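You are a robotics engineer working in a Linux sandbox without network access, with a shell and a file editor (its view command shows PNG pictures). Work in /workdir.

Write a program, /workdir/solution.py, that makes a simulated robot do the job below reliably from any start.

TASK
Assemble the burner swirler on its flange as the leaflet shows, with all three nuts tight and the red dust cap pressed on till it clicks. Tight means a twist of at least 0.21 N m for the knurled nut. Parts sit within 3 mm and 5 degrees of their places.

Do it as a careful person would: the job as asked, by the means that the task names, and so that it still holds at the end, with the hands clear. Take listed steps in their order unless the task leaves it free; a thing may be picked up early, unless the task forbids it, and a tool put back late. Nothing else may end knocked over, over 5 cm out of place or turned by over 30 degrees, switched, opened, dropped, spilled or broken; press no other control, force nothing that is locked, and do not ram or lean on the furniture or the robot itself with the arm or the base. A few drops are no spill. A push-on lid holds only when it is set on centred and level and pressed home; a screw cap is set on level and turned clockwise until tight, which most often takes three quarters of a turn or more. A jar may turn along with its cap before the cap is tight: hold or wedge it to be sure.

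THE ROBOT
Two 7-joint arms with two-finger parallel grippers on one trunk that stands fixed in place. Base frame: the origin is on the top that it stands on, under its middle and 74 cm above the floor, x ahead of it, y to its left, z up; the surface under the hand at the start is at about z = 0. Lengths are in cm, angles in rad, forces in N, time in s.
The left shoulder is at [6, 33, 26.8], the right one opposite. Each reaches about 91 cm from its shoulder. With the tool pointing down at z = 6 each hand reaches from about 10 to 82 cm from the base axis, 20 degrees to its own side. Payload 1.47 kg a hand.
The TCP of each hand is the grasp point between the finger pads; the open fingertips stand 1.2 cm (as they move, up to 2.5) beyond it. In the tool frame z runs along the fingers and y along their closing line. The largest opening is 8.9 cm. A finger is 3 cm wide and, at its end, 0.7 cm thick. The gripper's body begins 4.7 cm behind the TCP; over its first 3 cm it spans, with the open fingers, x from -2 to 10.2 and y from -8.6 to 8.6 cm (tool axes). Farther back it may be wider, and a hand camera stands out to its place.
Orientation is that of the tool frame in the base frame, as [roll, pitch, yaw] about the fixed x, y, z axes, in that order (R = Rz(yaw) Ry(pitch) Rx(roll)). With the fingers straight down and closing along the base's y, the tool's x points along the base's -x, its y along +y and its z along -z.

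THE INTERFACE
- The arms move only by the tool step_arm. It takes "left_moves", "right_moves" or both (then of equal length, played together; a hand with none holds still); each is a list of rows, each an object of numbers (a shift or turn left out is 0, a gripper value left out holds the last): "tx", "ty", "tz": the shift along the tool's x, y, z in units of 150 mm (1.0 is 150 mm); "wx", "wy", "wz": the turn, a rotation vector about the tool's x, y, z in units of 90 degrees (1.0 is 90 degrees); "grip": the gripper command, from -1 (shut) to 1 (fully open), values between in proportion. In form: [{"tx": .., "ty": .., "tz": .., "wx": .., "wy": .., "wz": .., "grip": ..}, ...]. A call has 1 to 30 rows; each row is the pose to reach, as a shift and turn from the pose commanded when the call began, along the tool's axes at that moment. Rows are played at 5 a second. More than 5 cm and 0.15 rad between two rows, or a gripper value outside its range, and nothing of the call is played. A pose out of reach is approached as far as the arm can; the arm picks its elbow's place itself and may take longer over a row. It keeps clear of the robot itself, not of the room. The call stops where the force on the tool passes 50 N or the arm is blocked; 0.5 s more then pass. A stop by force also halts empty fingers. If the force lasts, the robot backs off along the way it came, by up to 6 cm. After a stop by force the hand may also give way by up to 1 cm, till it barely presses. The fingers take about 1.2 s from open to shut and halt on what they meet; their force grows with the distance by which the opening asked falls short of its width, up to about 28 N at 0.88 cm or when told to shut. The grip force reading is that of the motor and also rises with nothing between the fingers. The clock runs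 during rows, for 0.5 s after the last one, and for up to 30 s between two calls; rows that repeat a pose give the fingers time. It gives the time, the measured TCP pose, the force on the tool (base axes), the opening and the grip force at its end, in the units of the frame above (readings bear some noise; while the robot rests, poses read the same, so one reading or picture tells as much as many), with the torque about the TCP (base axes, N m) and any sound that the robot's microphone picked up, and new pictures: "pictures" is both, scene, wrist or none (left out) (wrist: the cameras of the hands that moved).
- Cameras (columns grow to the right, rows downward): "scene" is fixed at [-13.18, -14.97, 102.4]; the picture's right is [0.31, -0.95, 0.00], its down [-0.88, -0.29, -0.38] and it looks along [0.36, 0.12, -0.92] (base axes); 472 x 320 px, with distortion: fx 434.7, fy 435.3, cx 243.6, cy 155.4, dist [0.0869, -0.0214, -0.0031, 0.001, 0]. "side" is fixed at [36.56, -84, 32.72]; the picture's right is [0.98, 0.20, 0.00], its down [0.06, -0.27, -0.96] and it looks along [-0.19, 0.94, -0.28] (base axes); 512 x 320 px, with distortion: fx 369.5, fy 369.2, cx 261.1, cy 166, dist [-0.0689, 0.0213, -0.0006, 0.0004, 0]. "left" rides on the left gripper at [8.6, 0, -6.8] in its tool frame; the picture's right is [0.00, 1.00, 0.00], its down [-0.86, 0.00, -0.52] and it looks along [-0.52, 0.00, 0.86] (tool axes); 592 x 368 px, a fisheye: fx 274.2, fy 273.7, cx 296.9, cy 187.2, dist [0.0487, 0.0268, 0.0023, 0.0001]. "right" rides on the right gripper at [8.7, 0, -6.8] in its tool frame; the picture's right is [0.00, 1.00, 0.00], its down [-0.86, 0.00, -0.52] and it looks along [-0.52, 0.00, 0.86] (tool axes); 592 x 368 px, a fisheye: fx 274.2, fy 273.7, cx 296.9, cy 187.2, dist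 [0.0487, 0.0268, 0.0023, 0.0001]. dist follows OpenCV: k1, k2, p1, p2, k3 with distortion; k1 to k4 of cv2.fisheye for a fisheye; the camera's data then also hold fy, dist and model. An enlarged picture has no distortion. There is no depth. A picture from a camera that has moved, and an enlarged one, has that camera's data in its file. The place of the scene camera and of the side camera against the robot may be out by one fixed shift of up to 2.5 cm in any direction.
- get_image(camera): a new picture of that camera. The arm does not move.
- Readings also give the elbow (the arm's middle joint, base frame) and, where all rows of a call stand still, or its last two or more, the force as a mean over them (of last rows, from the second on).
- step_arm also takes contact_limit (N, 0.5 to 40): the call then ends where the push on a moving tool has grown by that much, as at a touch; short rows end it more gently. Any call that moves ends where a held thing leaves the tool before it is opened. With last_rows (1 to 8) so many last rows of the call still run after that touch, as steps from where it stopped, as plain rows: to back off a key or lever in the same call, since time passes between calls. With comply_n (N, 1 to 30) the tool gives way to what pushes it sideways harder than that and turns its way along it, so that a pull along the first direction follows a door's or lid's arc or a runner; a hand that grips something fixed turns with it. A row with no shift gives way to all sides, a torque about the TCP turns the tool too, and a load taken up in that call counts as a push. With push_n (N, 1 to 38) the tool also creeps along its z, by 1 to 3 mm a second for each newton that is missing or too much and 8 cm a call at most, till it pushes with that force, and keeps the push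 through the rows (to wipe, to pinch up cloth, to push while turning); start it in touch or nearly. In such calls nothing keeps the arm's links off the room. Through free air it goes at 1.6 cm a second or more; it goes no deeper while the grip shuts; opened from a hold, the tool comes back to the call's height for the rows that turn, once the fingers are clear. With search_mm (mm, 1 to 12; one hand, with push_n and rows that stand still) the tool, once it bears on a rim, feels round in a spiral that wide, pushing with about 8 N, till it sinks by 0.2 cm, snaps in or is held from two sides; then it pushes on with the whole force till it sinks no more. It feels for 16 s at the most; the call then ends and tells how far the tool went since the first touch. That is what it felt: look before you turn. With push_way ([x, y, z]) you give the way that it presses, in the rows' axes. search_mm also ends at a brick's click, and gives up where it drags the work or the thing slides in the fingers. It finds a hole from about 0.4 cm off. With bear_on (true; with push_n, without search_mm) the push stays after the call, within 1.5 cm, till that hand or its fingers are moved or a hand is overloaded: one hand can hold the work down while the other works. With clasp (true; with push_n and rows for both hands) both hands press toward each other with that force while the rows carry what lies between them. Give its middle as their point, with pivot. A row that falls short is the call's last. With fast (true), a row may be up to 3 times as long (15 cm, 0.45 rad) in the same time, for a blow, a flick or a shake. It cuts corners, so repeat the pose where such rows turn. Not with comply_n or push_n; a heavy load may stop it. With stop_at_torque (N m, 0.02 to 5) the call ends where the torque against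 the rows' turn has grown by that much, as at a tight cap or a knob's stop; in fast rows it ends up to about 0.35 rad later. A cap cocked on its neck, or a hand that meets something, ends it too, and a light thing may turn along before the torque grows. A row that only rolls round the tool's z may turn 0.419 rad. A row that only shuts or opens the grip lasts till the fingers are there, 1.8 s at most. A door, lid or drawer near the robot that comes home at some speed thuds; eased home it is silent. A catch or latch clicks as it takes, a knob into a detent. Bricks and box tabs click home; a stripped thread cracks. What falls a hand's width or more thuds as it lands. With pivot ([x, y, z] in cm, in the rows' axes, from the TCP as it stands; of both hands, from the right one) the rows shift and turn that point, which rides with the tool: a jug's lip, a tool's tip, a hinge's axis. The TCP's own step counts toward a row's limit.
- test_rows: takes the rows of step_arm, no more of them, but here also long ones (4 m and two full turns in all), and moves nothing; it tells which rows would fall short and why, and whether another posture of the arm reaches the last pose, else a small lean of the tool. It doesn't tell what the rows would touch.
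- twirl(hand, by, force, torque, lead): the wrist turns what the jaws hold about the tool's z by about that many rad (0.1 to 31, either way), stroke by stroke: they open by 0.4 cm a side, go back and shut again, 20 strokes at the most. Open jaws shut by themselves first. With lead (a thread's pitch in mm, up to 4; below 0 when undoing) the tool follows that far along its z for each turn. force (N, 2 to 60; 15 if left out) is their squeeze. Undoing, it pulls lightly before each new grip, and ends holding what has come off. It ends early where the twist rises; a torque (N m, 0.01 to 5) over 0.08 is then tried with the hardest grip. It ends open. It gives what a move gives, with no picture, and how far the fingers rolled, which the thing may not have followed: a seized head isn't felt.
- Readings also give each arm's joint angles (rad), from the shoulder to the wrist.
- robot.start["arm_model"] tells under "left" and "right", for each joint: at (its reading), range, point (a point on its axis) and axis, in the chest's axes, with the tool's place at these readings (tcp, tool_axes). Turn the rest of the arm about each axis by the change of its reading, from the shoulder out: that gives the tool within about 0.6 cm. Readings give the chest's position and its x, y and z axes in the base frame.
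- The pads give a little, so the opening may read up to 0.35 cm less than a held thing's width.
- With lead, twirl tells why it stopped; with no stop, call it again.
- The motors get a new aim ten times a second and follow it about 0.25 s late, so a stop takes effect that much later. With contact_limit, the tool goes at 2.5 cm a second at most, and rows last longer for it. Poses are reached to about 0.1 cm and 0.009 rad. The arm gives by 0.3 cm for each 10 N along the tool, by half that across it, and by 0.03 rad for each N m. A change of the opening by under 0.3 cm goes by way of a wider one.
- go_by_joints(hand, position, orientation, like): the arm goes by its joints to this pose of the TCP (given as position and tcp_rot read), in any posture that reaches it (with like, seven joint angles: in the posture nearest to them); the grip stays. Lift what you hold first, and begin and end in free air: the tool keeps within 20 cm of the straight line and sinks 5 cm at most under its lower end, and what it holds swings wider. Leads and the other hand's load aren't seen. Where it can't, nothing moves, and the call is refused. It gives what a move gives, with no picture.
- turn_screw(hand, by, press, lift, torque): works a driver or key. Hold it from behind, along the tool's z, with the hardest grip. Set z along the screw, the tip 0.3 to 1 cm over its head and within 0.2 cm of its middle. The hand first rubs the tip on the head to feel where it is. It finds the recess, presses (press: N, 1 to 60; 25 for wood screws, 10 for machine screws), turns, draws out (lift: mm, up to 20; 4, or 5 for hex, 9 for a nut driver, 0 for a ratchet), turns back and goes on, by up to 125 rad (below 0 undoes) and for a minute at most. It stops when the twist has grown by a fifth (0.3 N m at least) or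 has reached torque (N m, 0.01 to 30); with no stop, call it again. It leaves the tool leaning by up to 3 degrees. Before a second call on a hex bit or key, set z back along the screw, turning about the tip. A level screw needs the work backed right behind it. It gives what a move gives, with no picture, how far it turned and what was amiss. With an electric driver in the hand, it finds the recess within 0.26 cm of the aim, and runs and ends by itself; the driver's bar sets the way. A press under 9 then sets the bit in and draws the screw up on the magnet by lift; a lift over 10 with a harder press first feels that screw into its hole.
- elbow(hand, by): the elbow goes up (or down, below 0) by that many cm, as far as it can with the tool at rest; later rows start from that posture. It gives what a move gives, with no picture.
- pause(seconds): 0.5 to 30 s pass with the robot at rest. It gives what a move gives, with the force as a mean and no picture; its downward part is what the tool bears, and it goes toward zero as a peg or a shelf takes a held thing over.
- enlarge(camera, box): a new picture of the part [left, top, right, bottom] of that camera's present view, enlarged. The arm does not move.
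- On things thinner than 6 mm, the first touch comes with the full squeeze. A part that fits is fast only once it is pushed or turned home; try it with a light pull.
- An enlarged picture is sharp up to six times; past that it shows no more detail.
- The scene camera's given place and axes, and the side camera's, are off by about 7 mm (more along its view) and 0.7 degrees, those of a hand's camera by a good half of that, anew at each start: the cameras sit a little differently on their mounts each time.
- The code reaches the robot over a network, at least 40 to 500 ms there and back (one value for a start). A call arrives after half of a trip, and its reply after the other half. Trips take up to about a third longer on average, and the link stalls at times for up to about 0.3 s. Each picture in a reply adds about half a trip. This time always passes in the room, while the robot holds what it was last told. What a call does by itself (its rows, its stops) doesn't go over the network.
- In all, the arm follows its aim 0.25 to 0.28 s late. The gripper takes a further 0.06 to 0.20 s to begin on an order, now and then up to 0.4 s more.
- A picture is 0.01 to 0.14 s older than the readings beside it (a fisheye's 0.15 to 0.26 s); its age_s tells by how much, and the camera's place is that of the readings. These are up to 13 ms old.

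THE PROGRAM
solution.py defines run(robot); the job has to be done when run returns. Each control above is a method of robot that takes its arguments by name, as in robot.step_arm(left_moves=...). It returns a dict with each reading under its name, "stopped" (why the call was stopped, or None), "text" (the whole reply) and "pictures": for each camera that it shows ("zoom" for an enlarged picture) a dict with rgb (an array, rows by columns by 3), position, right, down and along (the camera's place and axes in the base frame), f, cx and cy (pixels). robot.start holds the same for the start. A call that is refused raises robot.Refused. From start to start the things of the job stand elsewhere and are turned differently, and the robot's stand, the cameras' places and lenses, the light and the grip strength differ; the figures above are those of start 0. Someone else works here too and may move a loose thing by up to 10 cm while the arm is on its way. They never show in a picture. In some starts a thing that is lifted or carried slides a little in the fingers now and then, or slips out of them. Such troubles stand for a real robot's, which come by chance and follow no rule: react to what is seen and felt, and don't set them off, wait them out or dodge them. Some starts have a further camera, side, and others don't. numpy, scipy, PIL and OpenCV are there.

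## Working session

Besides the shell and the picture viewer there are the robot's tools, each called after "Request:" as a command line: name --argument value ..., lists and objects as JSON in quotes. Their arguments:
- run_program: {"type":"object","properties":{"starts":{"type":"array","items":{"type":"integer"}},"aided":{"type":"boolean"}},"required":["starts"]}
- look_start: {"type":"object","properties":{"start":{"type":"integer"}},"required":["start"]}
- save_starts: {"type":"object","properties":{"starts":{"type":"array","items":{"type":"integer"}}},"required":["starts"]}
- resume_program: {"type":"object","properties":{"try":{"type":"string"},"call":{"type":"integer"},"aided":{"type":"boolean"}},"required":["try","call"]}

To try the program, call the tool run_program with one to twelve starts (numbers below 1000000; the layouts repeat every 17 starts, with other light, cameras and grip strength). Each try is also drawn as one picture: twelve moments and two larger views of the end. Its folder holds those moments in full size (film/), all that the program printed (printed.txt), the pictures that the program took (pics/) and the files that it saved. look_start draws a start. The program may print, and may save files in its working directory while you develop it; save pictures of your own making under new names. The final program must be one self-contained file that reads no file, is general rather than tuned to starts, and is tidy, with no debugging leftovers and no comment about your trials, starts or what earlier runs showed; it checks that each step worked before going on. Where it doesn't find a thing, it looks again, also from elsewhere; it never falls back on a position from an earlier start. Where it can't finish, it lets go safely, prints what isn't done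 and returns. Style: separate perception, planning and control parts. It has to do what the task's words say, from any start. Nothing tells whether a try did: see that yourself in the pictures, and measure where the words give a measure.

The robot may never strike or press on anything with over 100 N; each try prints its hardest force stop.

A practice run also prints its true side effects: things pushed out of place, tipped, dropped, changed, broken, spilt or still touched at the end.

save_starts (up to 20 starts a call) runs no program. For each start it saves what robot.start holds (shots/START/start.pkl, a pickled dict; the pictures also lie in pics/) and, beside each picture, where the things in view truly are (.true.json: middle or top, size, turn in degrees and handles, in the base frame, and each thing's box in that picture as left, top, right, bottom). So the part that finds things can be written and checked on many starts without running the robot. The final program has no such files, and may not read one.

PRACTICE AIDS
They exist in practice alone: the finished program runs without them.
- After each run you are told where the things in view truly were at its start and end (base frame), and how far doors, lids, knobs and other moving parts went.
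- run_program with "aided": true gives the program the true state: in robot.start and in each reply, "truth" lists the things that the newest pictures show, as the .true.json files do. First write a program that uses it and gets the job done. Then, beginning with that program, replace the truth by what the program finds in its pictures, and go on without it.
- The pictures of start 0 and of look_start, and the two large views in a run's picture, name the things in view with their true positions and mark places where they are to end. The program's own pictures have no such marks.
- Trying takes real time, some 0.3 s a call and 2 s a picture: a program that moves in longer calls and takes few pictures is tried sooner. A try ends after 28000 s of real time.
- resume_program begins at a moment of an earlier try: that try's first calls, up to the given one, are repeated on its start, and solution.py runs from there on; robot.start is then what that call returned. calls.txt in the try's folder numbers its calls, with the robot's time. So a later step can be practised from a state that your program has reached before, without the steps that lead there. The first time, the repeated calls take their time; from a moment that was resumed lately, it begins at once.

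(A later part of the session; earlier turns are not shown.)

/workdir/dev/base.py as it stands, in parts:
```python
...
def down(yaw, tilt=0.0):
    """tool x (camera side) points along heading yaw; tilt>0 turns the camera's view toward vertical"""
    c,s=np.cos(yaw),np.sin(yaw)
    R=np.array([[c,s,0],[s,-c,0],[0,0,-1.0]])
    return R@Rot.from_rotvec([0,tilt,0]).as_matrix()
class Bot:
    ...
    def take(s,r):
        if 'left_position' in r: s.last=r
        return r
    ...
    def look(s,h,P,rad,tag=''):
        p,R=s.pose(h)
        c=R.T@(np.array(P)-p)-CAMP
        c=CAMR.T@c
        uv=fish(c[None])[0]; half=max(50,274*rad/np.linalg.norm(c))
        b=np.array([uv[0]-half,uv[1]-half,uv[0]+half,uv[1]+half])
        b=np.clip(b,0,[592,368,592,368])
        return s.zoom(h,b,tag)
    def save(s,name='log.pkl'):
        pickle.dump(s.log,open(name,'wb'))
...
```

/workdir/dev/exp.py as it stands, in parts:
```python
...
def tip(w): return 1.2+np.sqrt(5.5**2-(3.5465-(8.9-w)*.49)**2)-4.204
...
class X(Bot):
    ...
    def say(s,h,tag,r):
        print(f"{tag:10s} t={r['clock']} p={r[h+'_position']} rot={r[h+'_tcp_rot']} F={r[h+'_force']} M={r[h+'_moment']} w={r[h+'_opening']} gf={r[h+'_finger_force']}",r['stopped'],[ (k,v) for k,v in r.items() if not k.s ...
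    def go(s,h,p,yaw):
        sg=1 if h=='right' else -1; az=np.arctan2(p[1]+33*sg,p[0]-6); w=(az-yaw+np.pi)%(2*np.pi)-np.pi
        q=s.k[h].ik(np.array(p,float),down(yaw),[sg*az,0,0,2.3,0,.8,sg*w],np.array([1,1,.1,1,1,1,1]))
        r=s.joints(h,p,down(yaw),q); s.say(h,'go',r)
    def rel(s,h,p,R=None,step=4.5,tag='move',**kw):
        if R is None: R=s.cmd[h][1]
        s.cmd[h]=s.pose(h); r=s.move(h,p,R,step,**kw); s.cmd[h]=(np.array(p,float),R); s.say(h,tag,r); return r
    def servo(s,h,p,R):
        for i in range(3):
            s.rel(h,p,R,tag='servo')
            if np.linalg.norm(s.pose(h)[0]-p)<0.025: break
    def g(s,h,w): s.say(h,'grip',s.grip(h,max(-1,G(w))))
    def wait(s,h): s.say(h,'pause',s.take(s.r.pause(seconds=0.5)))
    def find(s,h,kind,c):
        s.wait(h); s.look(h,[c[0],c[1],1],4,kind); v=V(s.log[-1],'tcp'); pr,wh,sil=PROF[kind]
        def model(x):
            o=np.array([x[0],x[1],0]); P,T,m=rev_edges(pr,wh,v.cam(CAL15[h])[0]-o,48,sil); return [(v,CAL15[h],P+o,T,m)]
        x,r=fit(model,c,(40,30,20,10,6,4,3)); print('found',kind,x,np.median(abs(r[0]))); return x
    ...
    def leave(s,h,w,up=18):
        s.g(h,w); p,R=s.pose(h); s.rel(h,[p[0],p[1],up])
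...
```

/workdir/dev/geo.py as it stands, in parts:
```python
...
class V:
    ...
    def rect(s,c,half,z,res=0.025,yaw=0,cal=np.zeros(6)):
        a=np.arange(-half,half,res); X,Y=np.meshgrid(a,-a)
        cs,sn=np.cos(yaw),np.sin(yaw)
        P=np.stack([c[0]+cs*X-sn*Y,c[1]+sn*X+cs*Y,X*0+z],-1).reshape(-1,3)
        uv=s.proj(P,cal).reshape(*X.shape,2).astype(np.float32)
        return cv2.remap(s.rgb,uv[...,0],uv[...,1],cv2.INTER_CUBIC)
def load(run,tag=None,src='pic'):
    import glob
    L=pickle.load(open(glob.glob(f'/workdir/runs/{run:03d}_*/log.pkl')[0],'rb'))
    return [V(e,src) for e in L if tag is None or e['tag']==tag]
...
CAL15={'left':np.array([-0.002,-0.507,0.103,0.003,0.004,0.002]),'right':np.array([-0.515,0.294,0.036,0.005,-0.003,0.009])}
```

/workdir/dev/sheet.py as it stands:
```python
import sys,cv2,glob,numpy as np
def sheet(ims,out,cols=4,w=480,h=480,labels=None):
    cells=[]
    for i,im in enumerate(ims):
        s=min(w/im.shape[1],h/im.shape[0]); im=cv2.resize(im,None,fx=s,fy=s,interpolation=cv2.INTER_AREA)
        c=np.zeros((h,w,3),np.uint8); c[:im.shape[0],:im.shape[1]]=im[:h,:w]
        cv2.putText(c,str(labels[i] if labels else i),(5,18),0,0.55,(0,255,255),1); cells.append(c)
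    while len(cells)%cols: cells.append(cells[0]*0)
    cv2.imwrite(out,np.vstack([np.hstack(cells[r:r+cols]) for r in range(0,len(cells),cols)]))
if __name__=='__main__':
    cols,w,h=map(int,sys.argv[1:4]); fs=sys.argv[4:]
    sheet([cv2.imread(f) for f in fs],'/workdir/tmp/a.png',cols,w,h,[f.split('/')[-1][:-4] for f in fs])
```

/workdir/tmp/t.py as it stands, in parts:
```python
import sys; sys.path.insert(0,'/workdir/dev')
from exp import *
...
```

Request:
resume_program --try "013_start15" --call 368

```text
start 15: the program ran to its end; ended at 739 s after 41 calls; force stops 0; side effects: none; picture: runs/014_start15/film.png
truly, at the start (base frame, cm): burner flange middle [35.2, 16.3, 3.5], turned -74.0 degrees; swirl vane middle [40.3, 47.0, 3.2], turned -16.0 degrees; swirl vane middle [39.3, 43.5, 3.2], turned -16.0 degrees; swirl vane middle [38.3, 40.1, 3.2], turned -16.0 degrees; swirl vane middle [37.4, 36.6, 3.2], turned -16.0 degrees; swirl vane middle [36.4, 33.1, 3.2], turned -16.0 degrees; swirl vane middle [34.6, 46.7, 3.2], turned -16.0 degrees; swirl vane middle [33.6, 43.3, 3.2], turned -16.0 degrees; swirl vane middle [32.7, 39.8, 3.2], turned -16.0 degrees; swirl vane middle [31.7, 36.3, 3.2], turned -16.0 degrees; hub cone middle [23.2, 52.8, 1.6], turned 40.0 degrees; fuel nozzle middle [40.4, 59.6, 1.6], turned 179.0 degrees; outlet cover middle [19.1, -7.4, 2.0], turned 97.0 degrees; copper seal ring middle [32.1, 59.2, 0.5], turned -84.0 degrees; knurled nut middle [16.6, 11.8, 0.8], turned -52.0 degrees; knurled nut middle [47.1, -20.3, 0.8], turned 122.0 degrees
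truly, at the end (base frame, cm): burner flange middle [35.2, 16.2, 3.5], turned -74.0 degrees; swirl vane middle [40.2, 15.0, 3.0], turned 26.0 degrees; swirl vane middle [39.8, 18.6, 3.0], turned -114.0 degrees; swirl vane middle [37.3, 21.0, 3.0], turned -73.0 degrees; swirl vane middle [33.8, 21.2, 3.0], turned -33.0 degrees; swirl vane middle [30.8, 19.1, 3.0], turned 7.0 degrees; swirl vane middle [30.0, 15.6, 3.0], turned 46.0 degrees; hub cone middle [35.2, 16.2, 2.6], turned -5.0 degrees; fuel nozzle middle [35.2, 16.2, 4.6], turned 145.0 degrees; outlet cover middle [34.3, 17.1, 6.9], turned 46.0 degrees; copper seal ring middle [35.2, 16.3, 5.9], turned -105.0 degrees; knurled nut middle [16.6, 11.8, 0.8], turned -52.0 degrees; knurled nut middle [33.2, 8.5, 6.4], turned 132.0 degrees; knurled nut middle [29.5, 21.8, 6.4], turned -178.0 degrees; red dust cap middle [37.6, -30.6, 0.8], turned -28.0 degrees; vane holder middle [35.6, 40.8, 1.0], turned -106.0 degrees
.1, -0.2, 0.3] M=[-0.04, -0.01, 0.01] w=2.5 gf=15.2 None []
want 10.022140716628286
insert     t=717.8 p=[35.21, 16.29, 11.43] rot=[-3.136, 0.0, 0.529] F=[-0.1, -0.4, 0.9] M=[0.01, 0.05, -0.03] w=2.5 gf=15.2 stopped in row 6 (right hand): the force on the tool changed by as much as was asked; the commanded pose now lies on the row's line, as far along as the tool got []
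pause      t=719.0 p=[35.21, 16.31, 11.43] rot=[-3.136, 0.0, 0.529] F=[-0.2, -1.0, 0.6] M=[0.01, 0.02, -0.01] w=2.5 gf=15.2 None []
press      t=720.5 p=[35.22, 16.32, 11.43] rot=[-3.135, 0.0, 0.529] F=[-0.7, -1.0, 1.6] M=[0.03, 0.06, 0.03] w=2.5 gf=15.4 None []
press      t=721.6 p=[35.22, 16.32, 11.42] rot=[-3.133, 0.0, 0.53] F=[-1.5, -1.8, 5.7] M=[0.01, 0.08, 0.02] w=2.5 gf=15.8 None []
press      t=722.8 p=[35.22, 16.32, 11.42] rot=[-3.133, 0.0, 0.53] F=[-1.2, -3.5, 8.0] M=[-0.03, 0.13, 0.03] w=2.5 gf=15.5 None []
press      t=724.0 p=[35.22, 16.32, 11.42] rot=[-3.133, 0.0, 0.53] F=[-1.9, -4.9, 9.1] M=[-0.03, 0.15, 0.04] w=2.5 gf=15.1 None []
press      t=725.1 p=[35.23, 16.33, 11.42] rot=[-3.131, 0.0, 0.531] F=[-4.2, -7.2, 14.3] M=[-0.03, 0.18, 0.06] w=2.5 gf=15.5 None []
press      t=726.3 p=[35.23, 16.33, 11.42] rot=[-3.129, 0.0, 0.532] F=[-4.0, -7.9, 16.8] M=[-0.01, 0.24, 0.09] w=2.5 gf=15.0 None []
press      t=727.4 p=[35.24, 16.34, 11.42] rot=[-3.129, 0.0, 0.532] F=[-5.7, -8.0, 18.4] M=[-0.04, 0.26, 0.09] w=2.5 gf=15.6 None []
press      t=728.5 p=[35.24, 16.34, 11.41] rot=[-3.129, 0.0, 0.532] F=[-5.6, -11.0, 19.4] M=[-0.05, 0.28, 0.11] w=2.5 gf=15.1 None []
press      t=729.7 p=[35.23, 16.37, 11.44] rot=[-3.133, 0.0, 0.531] F=[-7.2, -11.4, 22.3] M=[-0.08, 0.39, 0.21] w=2.5 gf=14.6 None []
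press      t=730.8 p=[35.22, 16.42, 11.43] rot=[-3.131, -0.002, 0.531] F=[-7.4, -12.6, 24.3] M=[-0.04, 0.4, 0.2] w=2.57 gf=14.9 None []
press      t=732.0 p=[35.24, 16.41, 11.42] rot=[-3.127, -0.004, 0.53] F=[-8.1, -11.7, 26.5] M=[-0.02, 0.43, 0.17] w=2.59 gf=15.0 None []
press      t=733.1 p=[35.02, 16.78, 11.24] rot=[-3.126, -0.004, 0.53] F=[-7.4, -5.0, 23.1] M=[-0.02, 0.41, 0.03] w=3.15 gf=13.7 None []
grip       t=735.9 p=[35.16, 16.71, 11.41] rot=[-3.124, -0.002, 0.532] F=[0.1, -0.5, 0.3] M=[-0.01, 0.0, -0.01] w=6.98 gf=0.1 None []
move       t=737.2 p=[35.26, 16.42, 16.3] rot=[3.124, -0.004, 0.522] F=[0.0, 0.0, 0.9] M=[0.01, -0.01, 0.04] w=6.98 gf=0.1 None []
pause      t=738.4 p=[35.26, 16.42, 16.29] rot=[3.124, -0.002, 0.522] F=[-0.1, 0.0, 0.1] M=[0.02, 0.0, 0.04] w=6.98 gf=0.0 None []
```

```bash
cd /workdir; cut -c1-330 runs/014_start15/printed.txt | head -18; python3 dev/sheet.py 4 450 380 runs/014_start15/pics/*.png
```

```text
go         t=688.6 p=[34.79, -29.21, 11.96] rot=[-3.138, -0.002, 0.002] F=[0.5, 0.5, -0.3] M=[0.02, -0.01, -0.02] w=3.47 gf=0.0 None []
pause      t=689.8 p=[34.79, -29.22, 11.96] rot=[-3.138, -0.002, -0.002] F=[0.3, 0.1, 0.3] M=[0.03, -0.03, 0.0] w=3.47 gf=0.0 None []
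[np.float64(35.01170459823502), np.float64(-29.176358569437994)]
go         t=691.2 p=[34.96, -29.2, 9.98] rot=[-3.138, 0.0, -0.002] F=[-0.5, -0.5, 0.4] M=[0.02, -0.01, 0.02] w=3.47 gf=0.1 None []
pause      t=692.4 p=[34.95, -29.2, 9.99] rot=[-3.138, -0.002, -0.002] F=[0.2, 0.4, -0.2] M=[-0.03, 0.01, 0.0] w=3.47 gf=0.0 None []
found cap [ 34.816 -29.24 ] 0.7977697744249228
grip       t=694.4 p=[34.95, -29.19, 9.99] rot=[-3.138, -0.002, -0.002] F=[-0.3, -0.1, 0.6] M=[0.01, -0.04, -0.03] w=6.8 gf=0.1 None []
go         t=695.6 p=[34.82, -29.22, 12.03] rot=[-3.138, -0.003, -0.002] F=[-0.6, 0.1, -0.3] M=[0.01, 0.02, 0.04] w=6.8 gf=0.1 None []
servo      t=697.0 p=[34.95, -29.48, 3.06] rot=[3.123, -0.005, -0.005] F=[0.1, -5.7, 13.9] M=[-0.58, -0.05, -0.02] w=7.18 gf=6.9 None []
servo      t=698.0 p=[34.64, -29.1, 2.02] rot=[-3.128, 0.005, 0.007] F=[-0.1, -0.3, 4.1] M=[-0.11, -0.03, -0.05] w=7.08 gf=1.4 None []
servo      t=699.0 p=[34.7, -29.19, 2.47] rot=[-3.141, 0.005, -0.002] F=[-0.2, 0.7, 2.3] M=[-0.04, -0.03, 0.0] w=6.99 gf=0.3 None []
grip       t=704.7 p=[34.78, -29.2, 2.52] rot=[-3.138, -0.002, -0.002] F=[-0.4, -1.4, 4.3] M=[0.01, -0.06, -0.04] w=2.5 gf=15.2 None []
move       t=706.3 p=[34.9, -29.03, 19.89] rot=[3.138, 0.005, 0.0] F=[0.7, 0.5, 0.9] M=[0.02, 0.01, 0.01] w=2.5 gf=15.6 None []
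go         t=709.1 p=[35.3, 16.2, 17.01] rot=[-3.138, 0.002, 0.52] F=[0.5, 1.2, 0.3] M=[-0.05, -0.01, 0.0] w=2.5 gf=15.4 None []
pause      t=710.4 p=[35.29, 16.19, 17.0] rot=[-3.138, 0.002, 0.52] F=[-0.2, 0.1, 0.6] M=[-0.02, 0.02, 0.02] w=2.5 gf=15.2 None []
servo      t=712.6 p=[35.28, 16.26, 12.09] rot=[3.135, -0.004, 0.529] F=[0.5, 0.5, -0.4] M=[-0.01, -0.02, 0.02] w=2.5 gf=15.6 None []
servo      t=713.5 p=[35.07, 16.29, 12.05] rot=[3.14, 0.005, 0.52] F=[-0.2, 0.1, -0.3] M=[-0.01, 0.02, 0.03] w=2.5 gf=15.0 None []
servo      t=714.5 p=[35.25, 16.28, 12.18] rot=[-3.136, 0.0, 0.522] F=[0.1, 0.4, -0.4] M=[0.02, 0.0, 0.01] w=2.5 gf=15.6 None []
```

View /workdir/tmp/a.png

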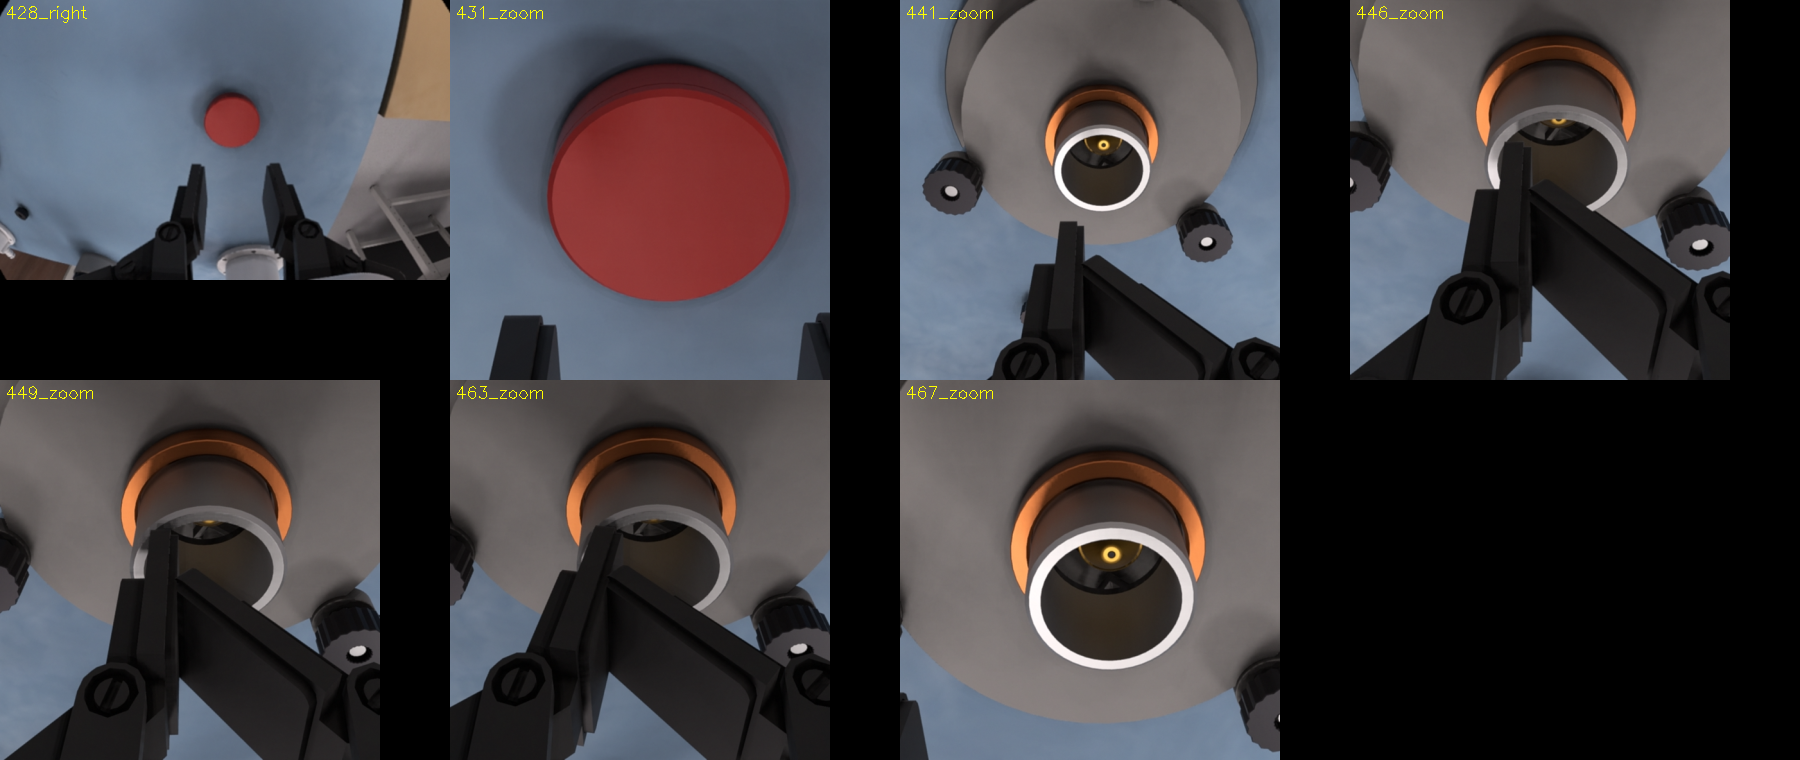

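```bash
cd /workdir; cat > solution.py <<'EOF'
import sys; sys.path.insert(0,'/workdir/dev')
from exp import *
def run(robot):
    b=X(robot)
    try:
        h='right'
        def see(c):
            b.wait(h); p=b.pic(h); v=V(b.log[-1],'tcp'); im=v.rect(c,12,1.5,0.1,cal=CAL15[h]).astype(float)
            m=im[...,0]>1.8*im[...,2]; yy,xx=np.nonzero(m); c=np.array([c[0]-12+xx.mean()*.1,c[1]+12-yy.mean()*.1]); print('cap',c,[t['centre'] for t in b.log[-1]['truth'] if 'cap' in t['name']]); return c
        c=np.array([34.8,-29.22])
        b.go(h,[*c,12],0); see(c); b.g(h,6.8); see(c)
        for z in (10,8,6.5,5.2):
            b.rel(h,[*c,z]); d=see(c)
        d=see(d); b.rel(h,[*d,6]); c=b.find(h,'cap',d); b.rel(h,[*c,5.2])
        z=0.3+tip(5.16)
        b.rel(h,[*c,z],step=.5,contact_limit=5); b.wait(h); b.look(h,[*c,1],5,'pre'); b.g(h,0); b.rel(h,[*c,20])
        b.go(h,[*F,17],np.radians(30)); b.wait(h); b.look(h,[*F,10],7,'capheld')
        b.servo(h,np.array([*F,z+9.6]),down(np.radians(30))); b.wait(h); b.look(h,[*F,9],5,'capheld')
        print('want',z+7.5)
        b.rel(h,[*F,z+7.3],down(np.radians(30)),step=.3,tag='insert',contact_limit=6); b.wait(h); b.look(h,[*F,8],5,'capheld')
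        for i in range(12):
            r=b.take(robot.step_arm(right_moves=[dict(tz=0.2/15)]*2)); b.say(h,'press',r)
            if r[h+'_force'][2]>35: break
        b.look(h,[*F,8],5,'capheld')
        b.leave(h,7); b.wait(h); b.look(h,[*F,7],5,'capon')
    finally: b.save()
EOF
```

```text
(no output)
```

Request:
resume_program --try "013_start15" --call 368 --aided true

```text
start 15: the program ran to its end; ended at 746 s after 57 calls; force stops 0; side effects: none; picture: runs/015_start15/film.png
truly, at the start (base frame, cm): burner flange middle [35.2, 16.3, 3.5], turned -74.0 degrees; swirl vane middle [40.3, 47.0, 3.2], turned -16.0 degrees; swirl vane middle [39.3, 43.5, 3.2], turned -16.0 degrees; swirl vane middle [38.3, 40.1, 3.2], turned -16.0 degrees; swirl vane middle [37.4, 36.6, 3.2], turned -16.0 degrees; swirl vane middle [36.4, 33.1, 3.2], turned -16.0 degrees; swirl vane middle [34.6, 46.7, 3.2], turned -16.0 degrees; swirl vane middle [33.6, 43.3, 3.2], turned -16.0 degrees; swirl vane middle [32.7, 39.8, 3.2], turned -16.0 degrees; swirl vane middle [31.7, 36.3, 3.2], turned -16.0 degrees; hub cone middle [23.2, 52.8, 1.6], turned 40.0 degrees; fuel nozzle middle [40.4, 59.6, 1.6], turned 179.0 degrees; outlet cover middle [19.1, -7.4, 2.0], turned 97.0 degrees; copper seal ring middle [32.1, 59.2, 0.5], turned -84.0 degrees; knurled nut middle [16.6, 11.8, 0.8], turned -52.0 degrees; knurled nut middle [47.1, -20.3, 0.8], turned 122.0 degrees
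truly, at the end (base frame, cm): burner flange middle [35.2, 16.2, 3.5], turned -74.0 degrees; swirl vane middle [30.0, 15.6, 3.0], turned 46.0 degrees; fuel nozzle middle [35.2, 16.2, 4.6], turned 145.0 degrees; outlet cover middle [34.3, 17.0, 6.9], turned 46.0 degrees; copper seal ring middle [35.2, 16.3, 5.9], turned -104.0 degrees; knurled nut middle [16.6, 11.8, 0.8], turned -52.0 degrees; knurled nut middle [33.2, 8.5, 6.4], turned 132.0 degrees; knurled nut middle [29.5, 21.8, 6.4], turned -178.0 degrees; red dust cap middle [35.1, 16.3, 8.6], turned 4.0 degrees; vane holder middle [35.6, 40.8, 1.0], turned -106.0 degrees; leaflet middle [60.8, 23.5, 13.3], turned -92.0 degrees; parts bin middle [61.8, 66.0, 6.3], turned -90.0 degrees
4] M=[0.01, -0.03, 0.01] w=5.2 gf=20.9 None []
want 10.022140716628286
insert     t=725.9 p=[35.23, 16.36, 11.02] rot=[3.136, 0.003, 0.524] F=[0.5, 0.2, -0.5] M=[0.03, -0.03, 0.02] w=5.2 gf=21.8 stopped in row 7 (right hand): the force on the tool changed by as much as was asked; the commanded pose now lies on the row's line, as far along as the tool got []
pause      t=727.2 p=[35.31, 16.39, 11.05] rot=[3.136, 0.003, 0.524] F=[-0.5, 0.2, 0.9] M=[-0.01, 0.02, 0.0] w=5.2 gf=21.0 None []
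press      t=728.6 p=[35.33, 16.42, 10.89] rot=[3.138, 0.003, 0.524] F=[-1.1, 0.8, 1.3] M=[0.01, 0.04, -0.01] w=5.2 gf=21.2 None []
press      t=729.8 p=[35.3, 16.42, 10.87] rot=[3.136, 0.003, 0.524] F=[0.4, -0.7, 3.4] M=[-0.03, 0.05, -0.02] w=5.2 gf=21.6 None []
press      t=730.9 p=[35.26, 16.4, 10.78] rot=[3.136, 0.003, 0.522] F=[0.0, -0.9, 4.7] M=[-0.08, 0.08, -0.04] w=5.2 gf=21.3 None []
press      t=732.0 p=[35.23, 16.37, 10.64] rot=[3.134, 0.004, 0.524] F=[-2.6, -1.8, 6.7] M=[-0.08, 0.03, -0.04] w=5.2 gf=21.5 None []
press      t=733.2 p=[35.23, 16.38, 10.63] rot=[3.134, 0.004, 0.524] F=[-3.0, -4.1, 9.3] M=[-0.12, 0.04, -0.01] w=5.2 gf=21.8 None []
press      t=734.3 p=[35.22, 16.38, 10.61] rot=[3.134, 0.002, 0.526] F=[-3.5, -6.1, 12.2] M=[-0.11, 0.04, 0.04] w=5.2 gf=21.5 None []
press      t=735.5 p=[35.21, 16.38, 10.58] rot=[3.136, -0.002, 0.525] F=[-6.1, -6.5, 14.7] M=[-0.16, 0.02, 0.02] w=5.2 gf=21.3 None []
press      t=736.6 p=[35.26, 16.38, 10.29] rot=[3.136, -0.003, 0.524] F=[-4.4, -5.0, 12.9] M=[-0.1, 0.03, 0.02] w=5.2 gf=22.0 None []
press      t=737.8 p=[35.27, 16.38, 9.93] rot=[3.136, -0.003, 0.522] F=[-3.7, -3.8, 11.1] M=[-0.06, 0.02, -0.03] w=5.2 gf=21.4 None [('heard', 'snap')]
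press      t=738.9 p=[35.28, 16.39, 9.93] rot=[3.135, 0.0, 0.52] F=[-4.6, -8.0, 16.1] M=[-0.14, 0.1, -0.05] w=5.2 gf=21.6 None []
press      t=740.0 p=[35.27, 16.39, 9.92] rot=[3.136, -0.004, 0.52] F=[-3.5, -6.2, 16.7] M=[-0.16, 0.08, -0.01] w=5.2 gf=21.6 None []
press      t=741.2 p=[35.34, 16.4, 9.69] rot=[3.138, -0.006, 0.52] F=[-3.4, -5.8, 15.9] M=[-0.13, 0.08, -0.07] w=5.17 gf=20.8 None []
grip       t=743.3 p=[35.34, 16.4, 9.69] rot=[3.138, -0.005, 0.518] F=[0.2, 0.0, -0.2] M=[-0.01, 0.02, 0.01] w=6.99 gf=0.0 None []
move       t=744.6 p=[35.15, 16.26, 17.02] rot=[3.136, 0.005, 0.527] F=[0.1, -0.1, 0.5] M=[0.01, 0.0, 0.01] w=6.99 gf=0.1 None []
pause      t=745.8 p=[35.15, 16.26, 16.98] rot=[3.136, 0.007, 0.527] F=[0.3, 0.0, 0.5] M=[-0.02, 0.01, 0.03] w=6.99 gf=0.1 None []
```

```bash
cd /workdir; cut -c1-300 runs/015_start15/printed.txt | grep -v pause; python3 dev/sheet.py 5 380 300 runs/015_start15/pics/*.png
```

```text
go         t=688.6 p=[34.84, -29.21, 12.05] rot=[-3.138, -0.002, 0.0] F=[0.5, 0.5, -0.3] M=[0.02, -0.01, -0.02] w=3.47 gf=0.0 None []
cap [ 34.997 -29.178] [[34.8, -29.2, 0.8]]
grip       t=691.6 p=[34.84, -29.22, 12.04] rot=[-3.138, 0.0, -0.002] F=[-0.5, -0.5, 0.3] M=[-0.02, 0.0, 0.0] w=6.76 gf=0.0 None []
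cap [ 34.995 -29.179] [[34.8, -29.2, 0.8]]
move       t=694.1 p=[34.76, -29.22, 9.84] rot=[-3.138, 0.0, -0.002] F=[0.6, 0.1, 0.5] M=[0.01, 0.01, 0.0] w=6.76 gf=0.0 None []
cap [ 35.023 -29.202] [[34.8, -29.2, 0.8]]
move       t=696.6 p=[34.75, -29.22, 8.04] rot=[-3.14, -0.005, 0.009] F=[0.2, -0.1, 0.1] M=[-0.04, -0.03, 0.01] w=6.76 gf=0.1 None []
cap [ 38.34  -34.526] [[38.2, -34.7, 0.8]]
move       t=699.1 p=[34.79, -29.2, 6.51] rot=[-3.138, 0.004, -0.001] F=[-0.1, 0.0, 0.1] M=[0.0, 0.0, -0.01] w=6.76 gf=0.0 None []
cap [ 38.293 -34.452] [[38.2, -34.7, 0.8]]
move       t=701.6 p=[34.82, -29.33, 5.22] rot=[-3.14, 0.0, 0.0] F=[0.6, 0.9, -0.2] M=[0.0, 0.01, 0.02] w=6.76 gf=0.0 None []
cap [ 38.3   -34.461] [[38.2, -34.7, 0.8]]
cap [ 38.353 -34.515] [[38.2, -34.7, 0.8]]
move       t=706.0 p=[38.29, -34.43, 6.12] rot=[-3.138, -0.002, -0.002] F=[0.6, -0.1, 0.3] M=[0.01, 0.02, 0.02] w=6.76 gf=0.1 None []
found cap [ 38.233 -34.788] 0.7025100212393307
move       t=708.6 p=[38.21, -34.83, 5.17] rot=[-3.138, -0.002, 0.0] F=[0.0, 0.0, 0.4] M=[-0.02, 0.02, -0.01] w=6.76 gf=0.0 None []
move       t=710.5 p=[38.22, -34.83, 2.46] rot=[-3.14, -0.002, 0.0] F=[-0.3, -0.1, -0.2] M=[0.01, -0.01, 0.05] w=6.76 gf=0.0 None []
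grip       t=714.1 p=[38.21, -34.84, 2.46] rot=[-3.14, -0.002, 0.0] F=[0.4, -0.3, 1.1] M=[0.01, -0.03, 0.02] w=5.2 gf=21.6 None []
move       t=715.7 p=[38.32, -34.78, 19.99] rot=[-3.138, -0.002, 0.0] F=[-0.1, -0.9, -0.2] M=[-0.01, 0.0, -0.01] w=5.2 gf=21.4 None []
go         t=717.7 p=[35.18, 16.34, 16.99] rot=[-3.14, -0.002, 0.525] F=[0.8, -0.2, 0.1] M=[0.0, 0.04, -0.02] w=5.2 gf=21.6 None []
servo      t=720.5 p=[35.22, 16.19, 12.04] rot=[-3.14, 0.0, 0.524] F=[-0.9, 1.4, -0.5] M=[-0.02, 0.01, 0.01] w=5.2 gf=21.1 None []
servo      t=721.4 p=[35.21, 16.29, 12.14] rot=[-3.14, 0.0, 0.524] F=[0.6, -0.4, -0.4] M=[0.01, -0.03, -0.04] w=5.2 gf=21.5 None []
servo      t=722.4 p=[35.22, 16.28, 12.14] rot=[-3.14, 0.0, 0.524] F=[-0.8, 0.1, -0.3] M=[0.0, -0.02, 0.0] w=5.2 gf=21.2 None []
want 10.022140716628286
insert     t=725.9 p=[35.23, 16.36, 11.02] rot=[3.136, 0.003, 0.524] F=[0.5, 0.2, -0.5] M=[0.03, -0.03, 0.02] w=5.2 gf=21.8 stopped in row 7 (right hand): the force on the tool changed by as much as was asked; the commanded pose now lies on the row's line, as far along as the tool got []
press      t=728.6 p=[35.33, 16.42, 10.89] rot=[3.138, 0.003, 0.524] F=[-1.1, 0.8, 1.3] M=[0.01, 0.04, -0.01] w=5.2 gf=21.2 None []
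press      t=729.8 p=[35.3, 16.42, 10.87] rot=[3.136, 0.003, 0.524] F=[0.4, -0.7, 3.4] M=[-0.03, 0.05, -0.02] w=5.2 gf=21.6 None []
press      t=730.9 p=[35.26, 16.4, 10.78] rot=[3.136, 0.003, 0.522] F=[0.0, -0.9, 4.7] M=[-0.08, 0.08, -0.04] w=5.2 gf=21.3 None []
press      t=732.0 p=[35.23, 16.37, 10.64] rot=[3.134, 0.004, 0.524] F=[-2.6, -1.8, 6.7] M=[-0.08, 0.03, -0.04] w=5.2 gf=21.5 None []
press      t=733.2 p=[35.23, 16.38, 10.63] rot=[3.134, 0.004, 0.524] F=[-3.0, -4.1, 9.3] M=[-0.12, 0.04, -0.01] w=5.2 gf=21.8 None []
press      t=734.3 p=[35.22, 16.38, 10.61] rot=[3.134, 0.002, 0.526] F=[-3.5, -6.1, 12.2] M=[-0.11, 0.04, 0.04] w=5.2 gf=21.5 None []
press      t=735.5 p=[35.21, 16.38, 10.58] rot=[3.136, -0.002, 0.525] F=[-6.1, -6.5, 14.7] M=[-0.16, 0.02, 0.02] w=5.2 gf=21.3 None []
press      t=736.6 p=[35.26, 16.38, 10.29] rot=[3.136, -0.003, 0.524] F=[-4.4, -5.0, 12.9] M=[-0.1, 0.03, 0.02] w=5.2 gf=22.0 None []
press      t=737.8 p=[35.27, 16.38, 9.93] rot=[3.136, -0.003, 0.522] F=[-3.7, -3.8, 11.1] M=[-0.06, 0.02, -0.03] w=5.2 gf=21.4 None [('heard', 'snap')]
press      t=738.9 p=[35.28, 16.39, 9.93] rot=[3.135, 0.0, 0.52] F=[-4.6, -8.0, 16.1] M=[-0.14, 0.1, -0.05] w=5.2 gf=21.6 None []
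press      t=740.0 p=[35.27, 16.39, 9.92] rot=[3.136, -0.004, 0.52] F=[-3.5, -6.2, 16.7] M=[-0.16, 0.08, -0.01] w=5.2 gf=21.6 None []
press      t=741.2 p=[35.34, 16.4, 9.69] rot=[3.138, -0.006, 0.52] F=[-3.4, -5.8, 15.9] M=[-0.13, 0.08, -0.07] w=5.17 gf=20.8 None []
grip       t=743.3 p=[35.34, 16.4, 9.69] rot=[3.138, -0.005, 0.518] F=[0.2, 0.0, -0.2] M=[-0.01, 0.02, 0.01] w=6.99 gf=0.0 None []
move       t=744.6 p=[35.15, 16.26, 17.02] rot=[3.136, 0.005, 0.527] F=[0.1, -0.1, 0.5] M=[0.01, 0.0, 0.01] w=6.99 gf=0.1 None []
```

View /workdir/tmp/a.png

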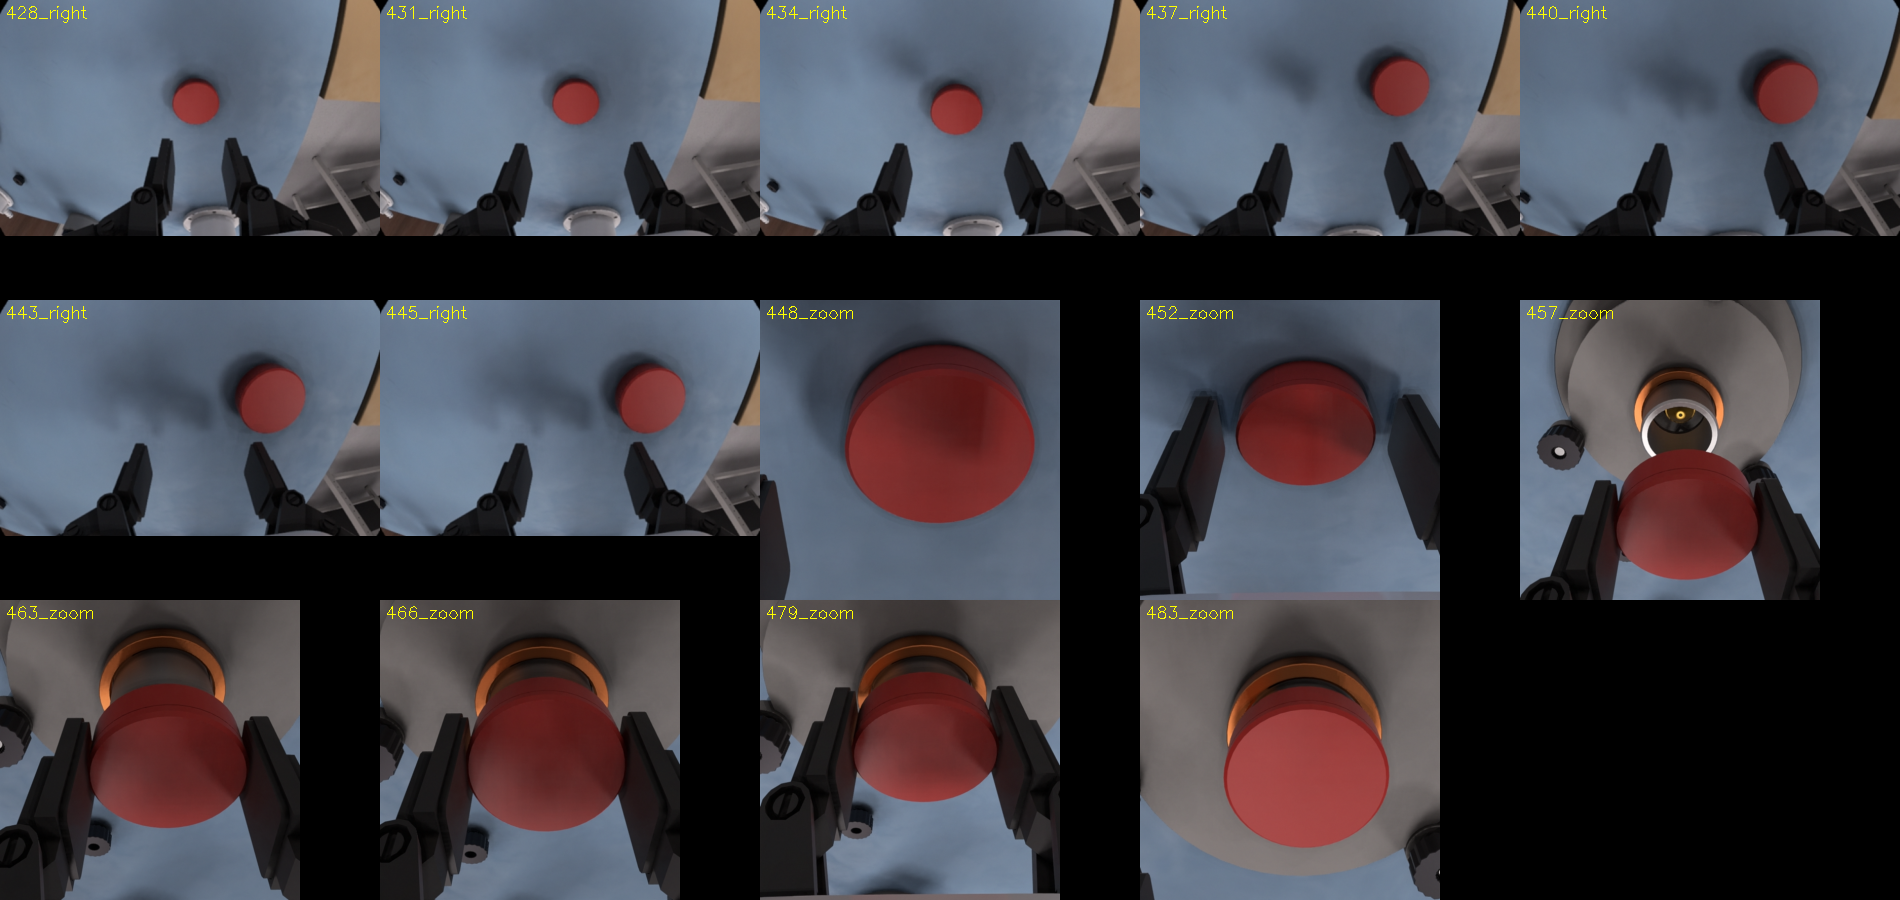

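```bash
cd /workdir
python3 dev/sheet.py 3 620 420 shots/1/pics/000_scene.png shots/6/pics/000_scene.png shots/16/pics/000_scene.png shots/2/pics/000_scene.png shots/11/pics/000_scene.png shots/7/pics/000_scene.png; ls shots/1/pics; python3 - <<'EOF'
import pickle
m=pickle.load(open('/workdir/shots/15/start.pkl','rb'))['arm_model']
print(m)
EOF
```

```text
000_left.json
000_left.png
000_left.true.json
000_right.json
000_right.png
000_right.true.json
000_scene.json
000_scene.png
000_scene.true.json
000_side.json
000_side.png
000_side.true.json
{'left': {'at': [-1.08699, -0.26756, -0.06231, 2.06246, -0.01693, 1.34617, 1.99823], 'range': [[-3.05433, 3.05433], [-2.02458, 2.05949], [-3.05433, 3.05433], [-0.05236, 3.15905], [-3.05433, 3.05433], [-1.65806, 3.10669], [-3.05433, 3.05433]], 'point': [[6.0, 33.0, 0.0], [6.0, 33.0, 0.0], [2.4, 26.14, 28.26], [4.46, 30.77, 29.65], [18.9, 62.78, 29.58], [18.9, 62.78, 29.58], [22.05, 69.69, 19.88]], 'axis': [[0.0, 0.0, -1.0], [-0.8852, 0.4652, 0.0], [0.123, 0.234, -0.9644], [-0.9114, 0.4111, -0.0165], [-0.4042, -0.8872, 0.2226], [-0.91, 0.4146, 0.0], [0.0, 0.0, 1.0]], 'slides': [False, False, False, False, False, False, False], 'tcp': [22.05, 69.7, 4.9], 'tool_axes': [[-1.0, 0.0001, 0.0], [0.0001, 1.0, 0.0], [0.0, 0.0, -1.0]]}, 'right': {'at': [0.44488, 0.11432, 0.23667, 1.66382, -0.0274, 1.36677, -2.45603], 'range': [[-3.05433, 3.05433], [-2.02458, 2.05949], [-3.05433, 3.05433], [-0.05236, 3.15905], [-3.05433, 3.05433], [-1.65806, 3.10669], [-3.05433, 3.05433]], 'point': [[6.0, -33.0, 0.0], [6.0, -33.0, 0.0], [9.02, -31.56, 29.11], [13.06, -28.27, 28.53], [40.37, -6.2, 29.17], [40.37, -6.2, 29.17], [46.26, -1.39, 19.47]], 'axis': [[0.0, 0.0, 1.0], [-0.4303, 0.9027, 0.0], [0.103, 0.0491, 0.9935], [-0.6287, 0.7772, 0.0268], [0.7579, 0.62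, -0.2027], [-0.6332, 0.774, -0.0001], [0.0001, 0.0, -1.0]], 'slides': [False, False, False, False, False, False, False], 'tcp': [46.26, -1.39, 4.49], 'tool_axes': [[-1.0, -0.0001, -0.0001], [-0.0001, 1.0, 0.0], [0.0001, 0.0, -1.0]]}}
```

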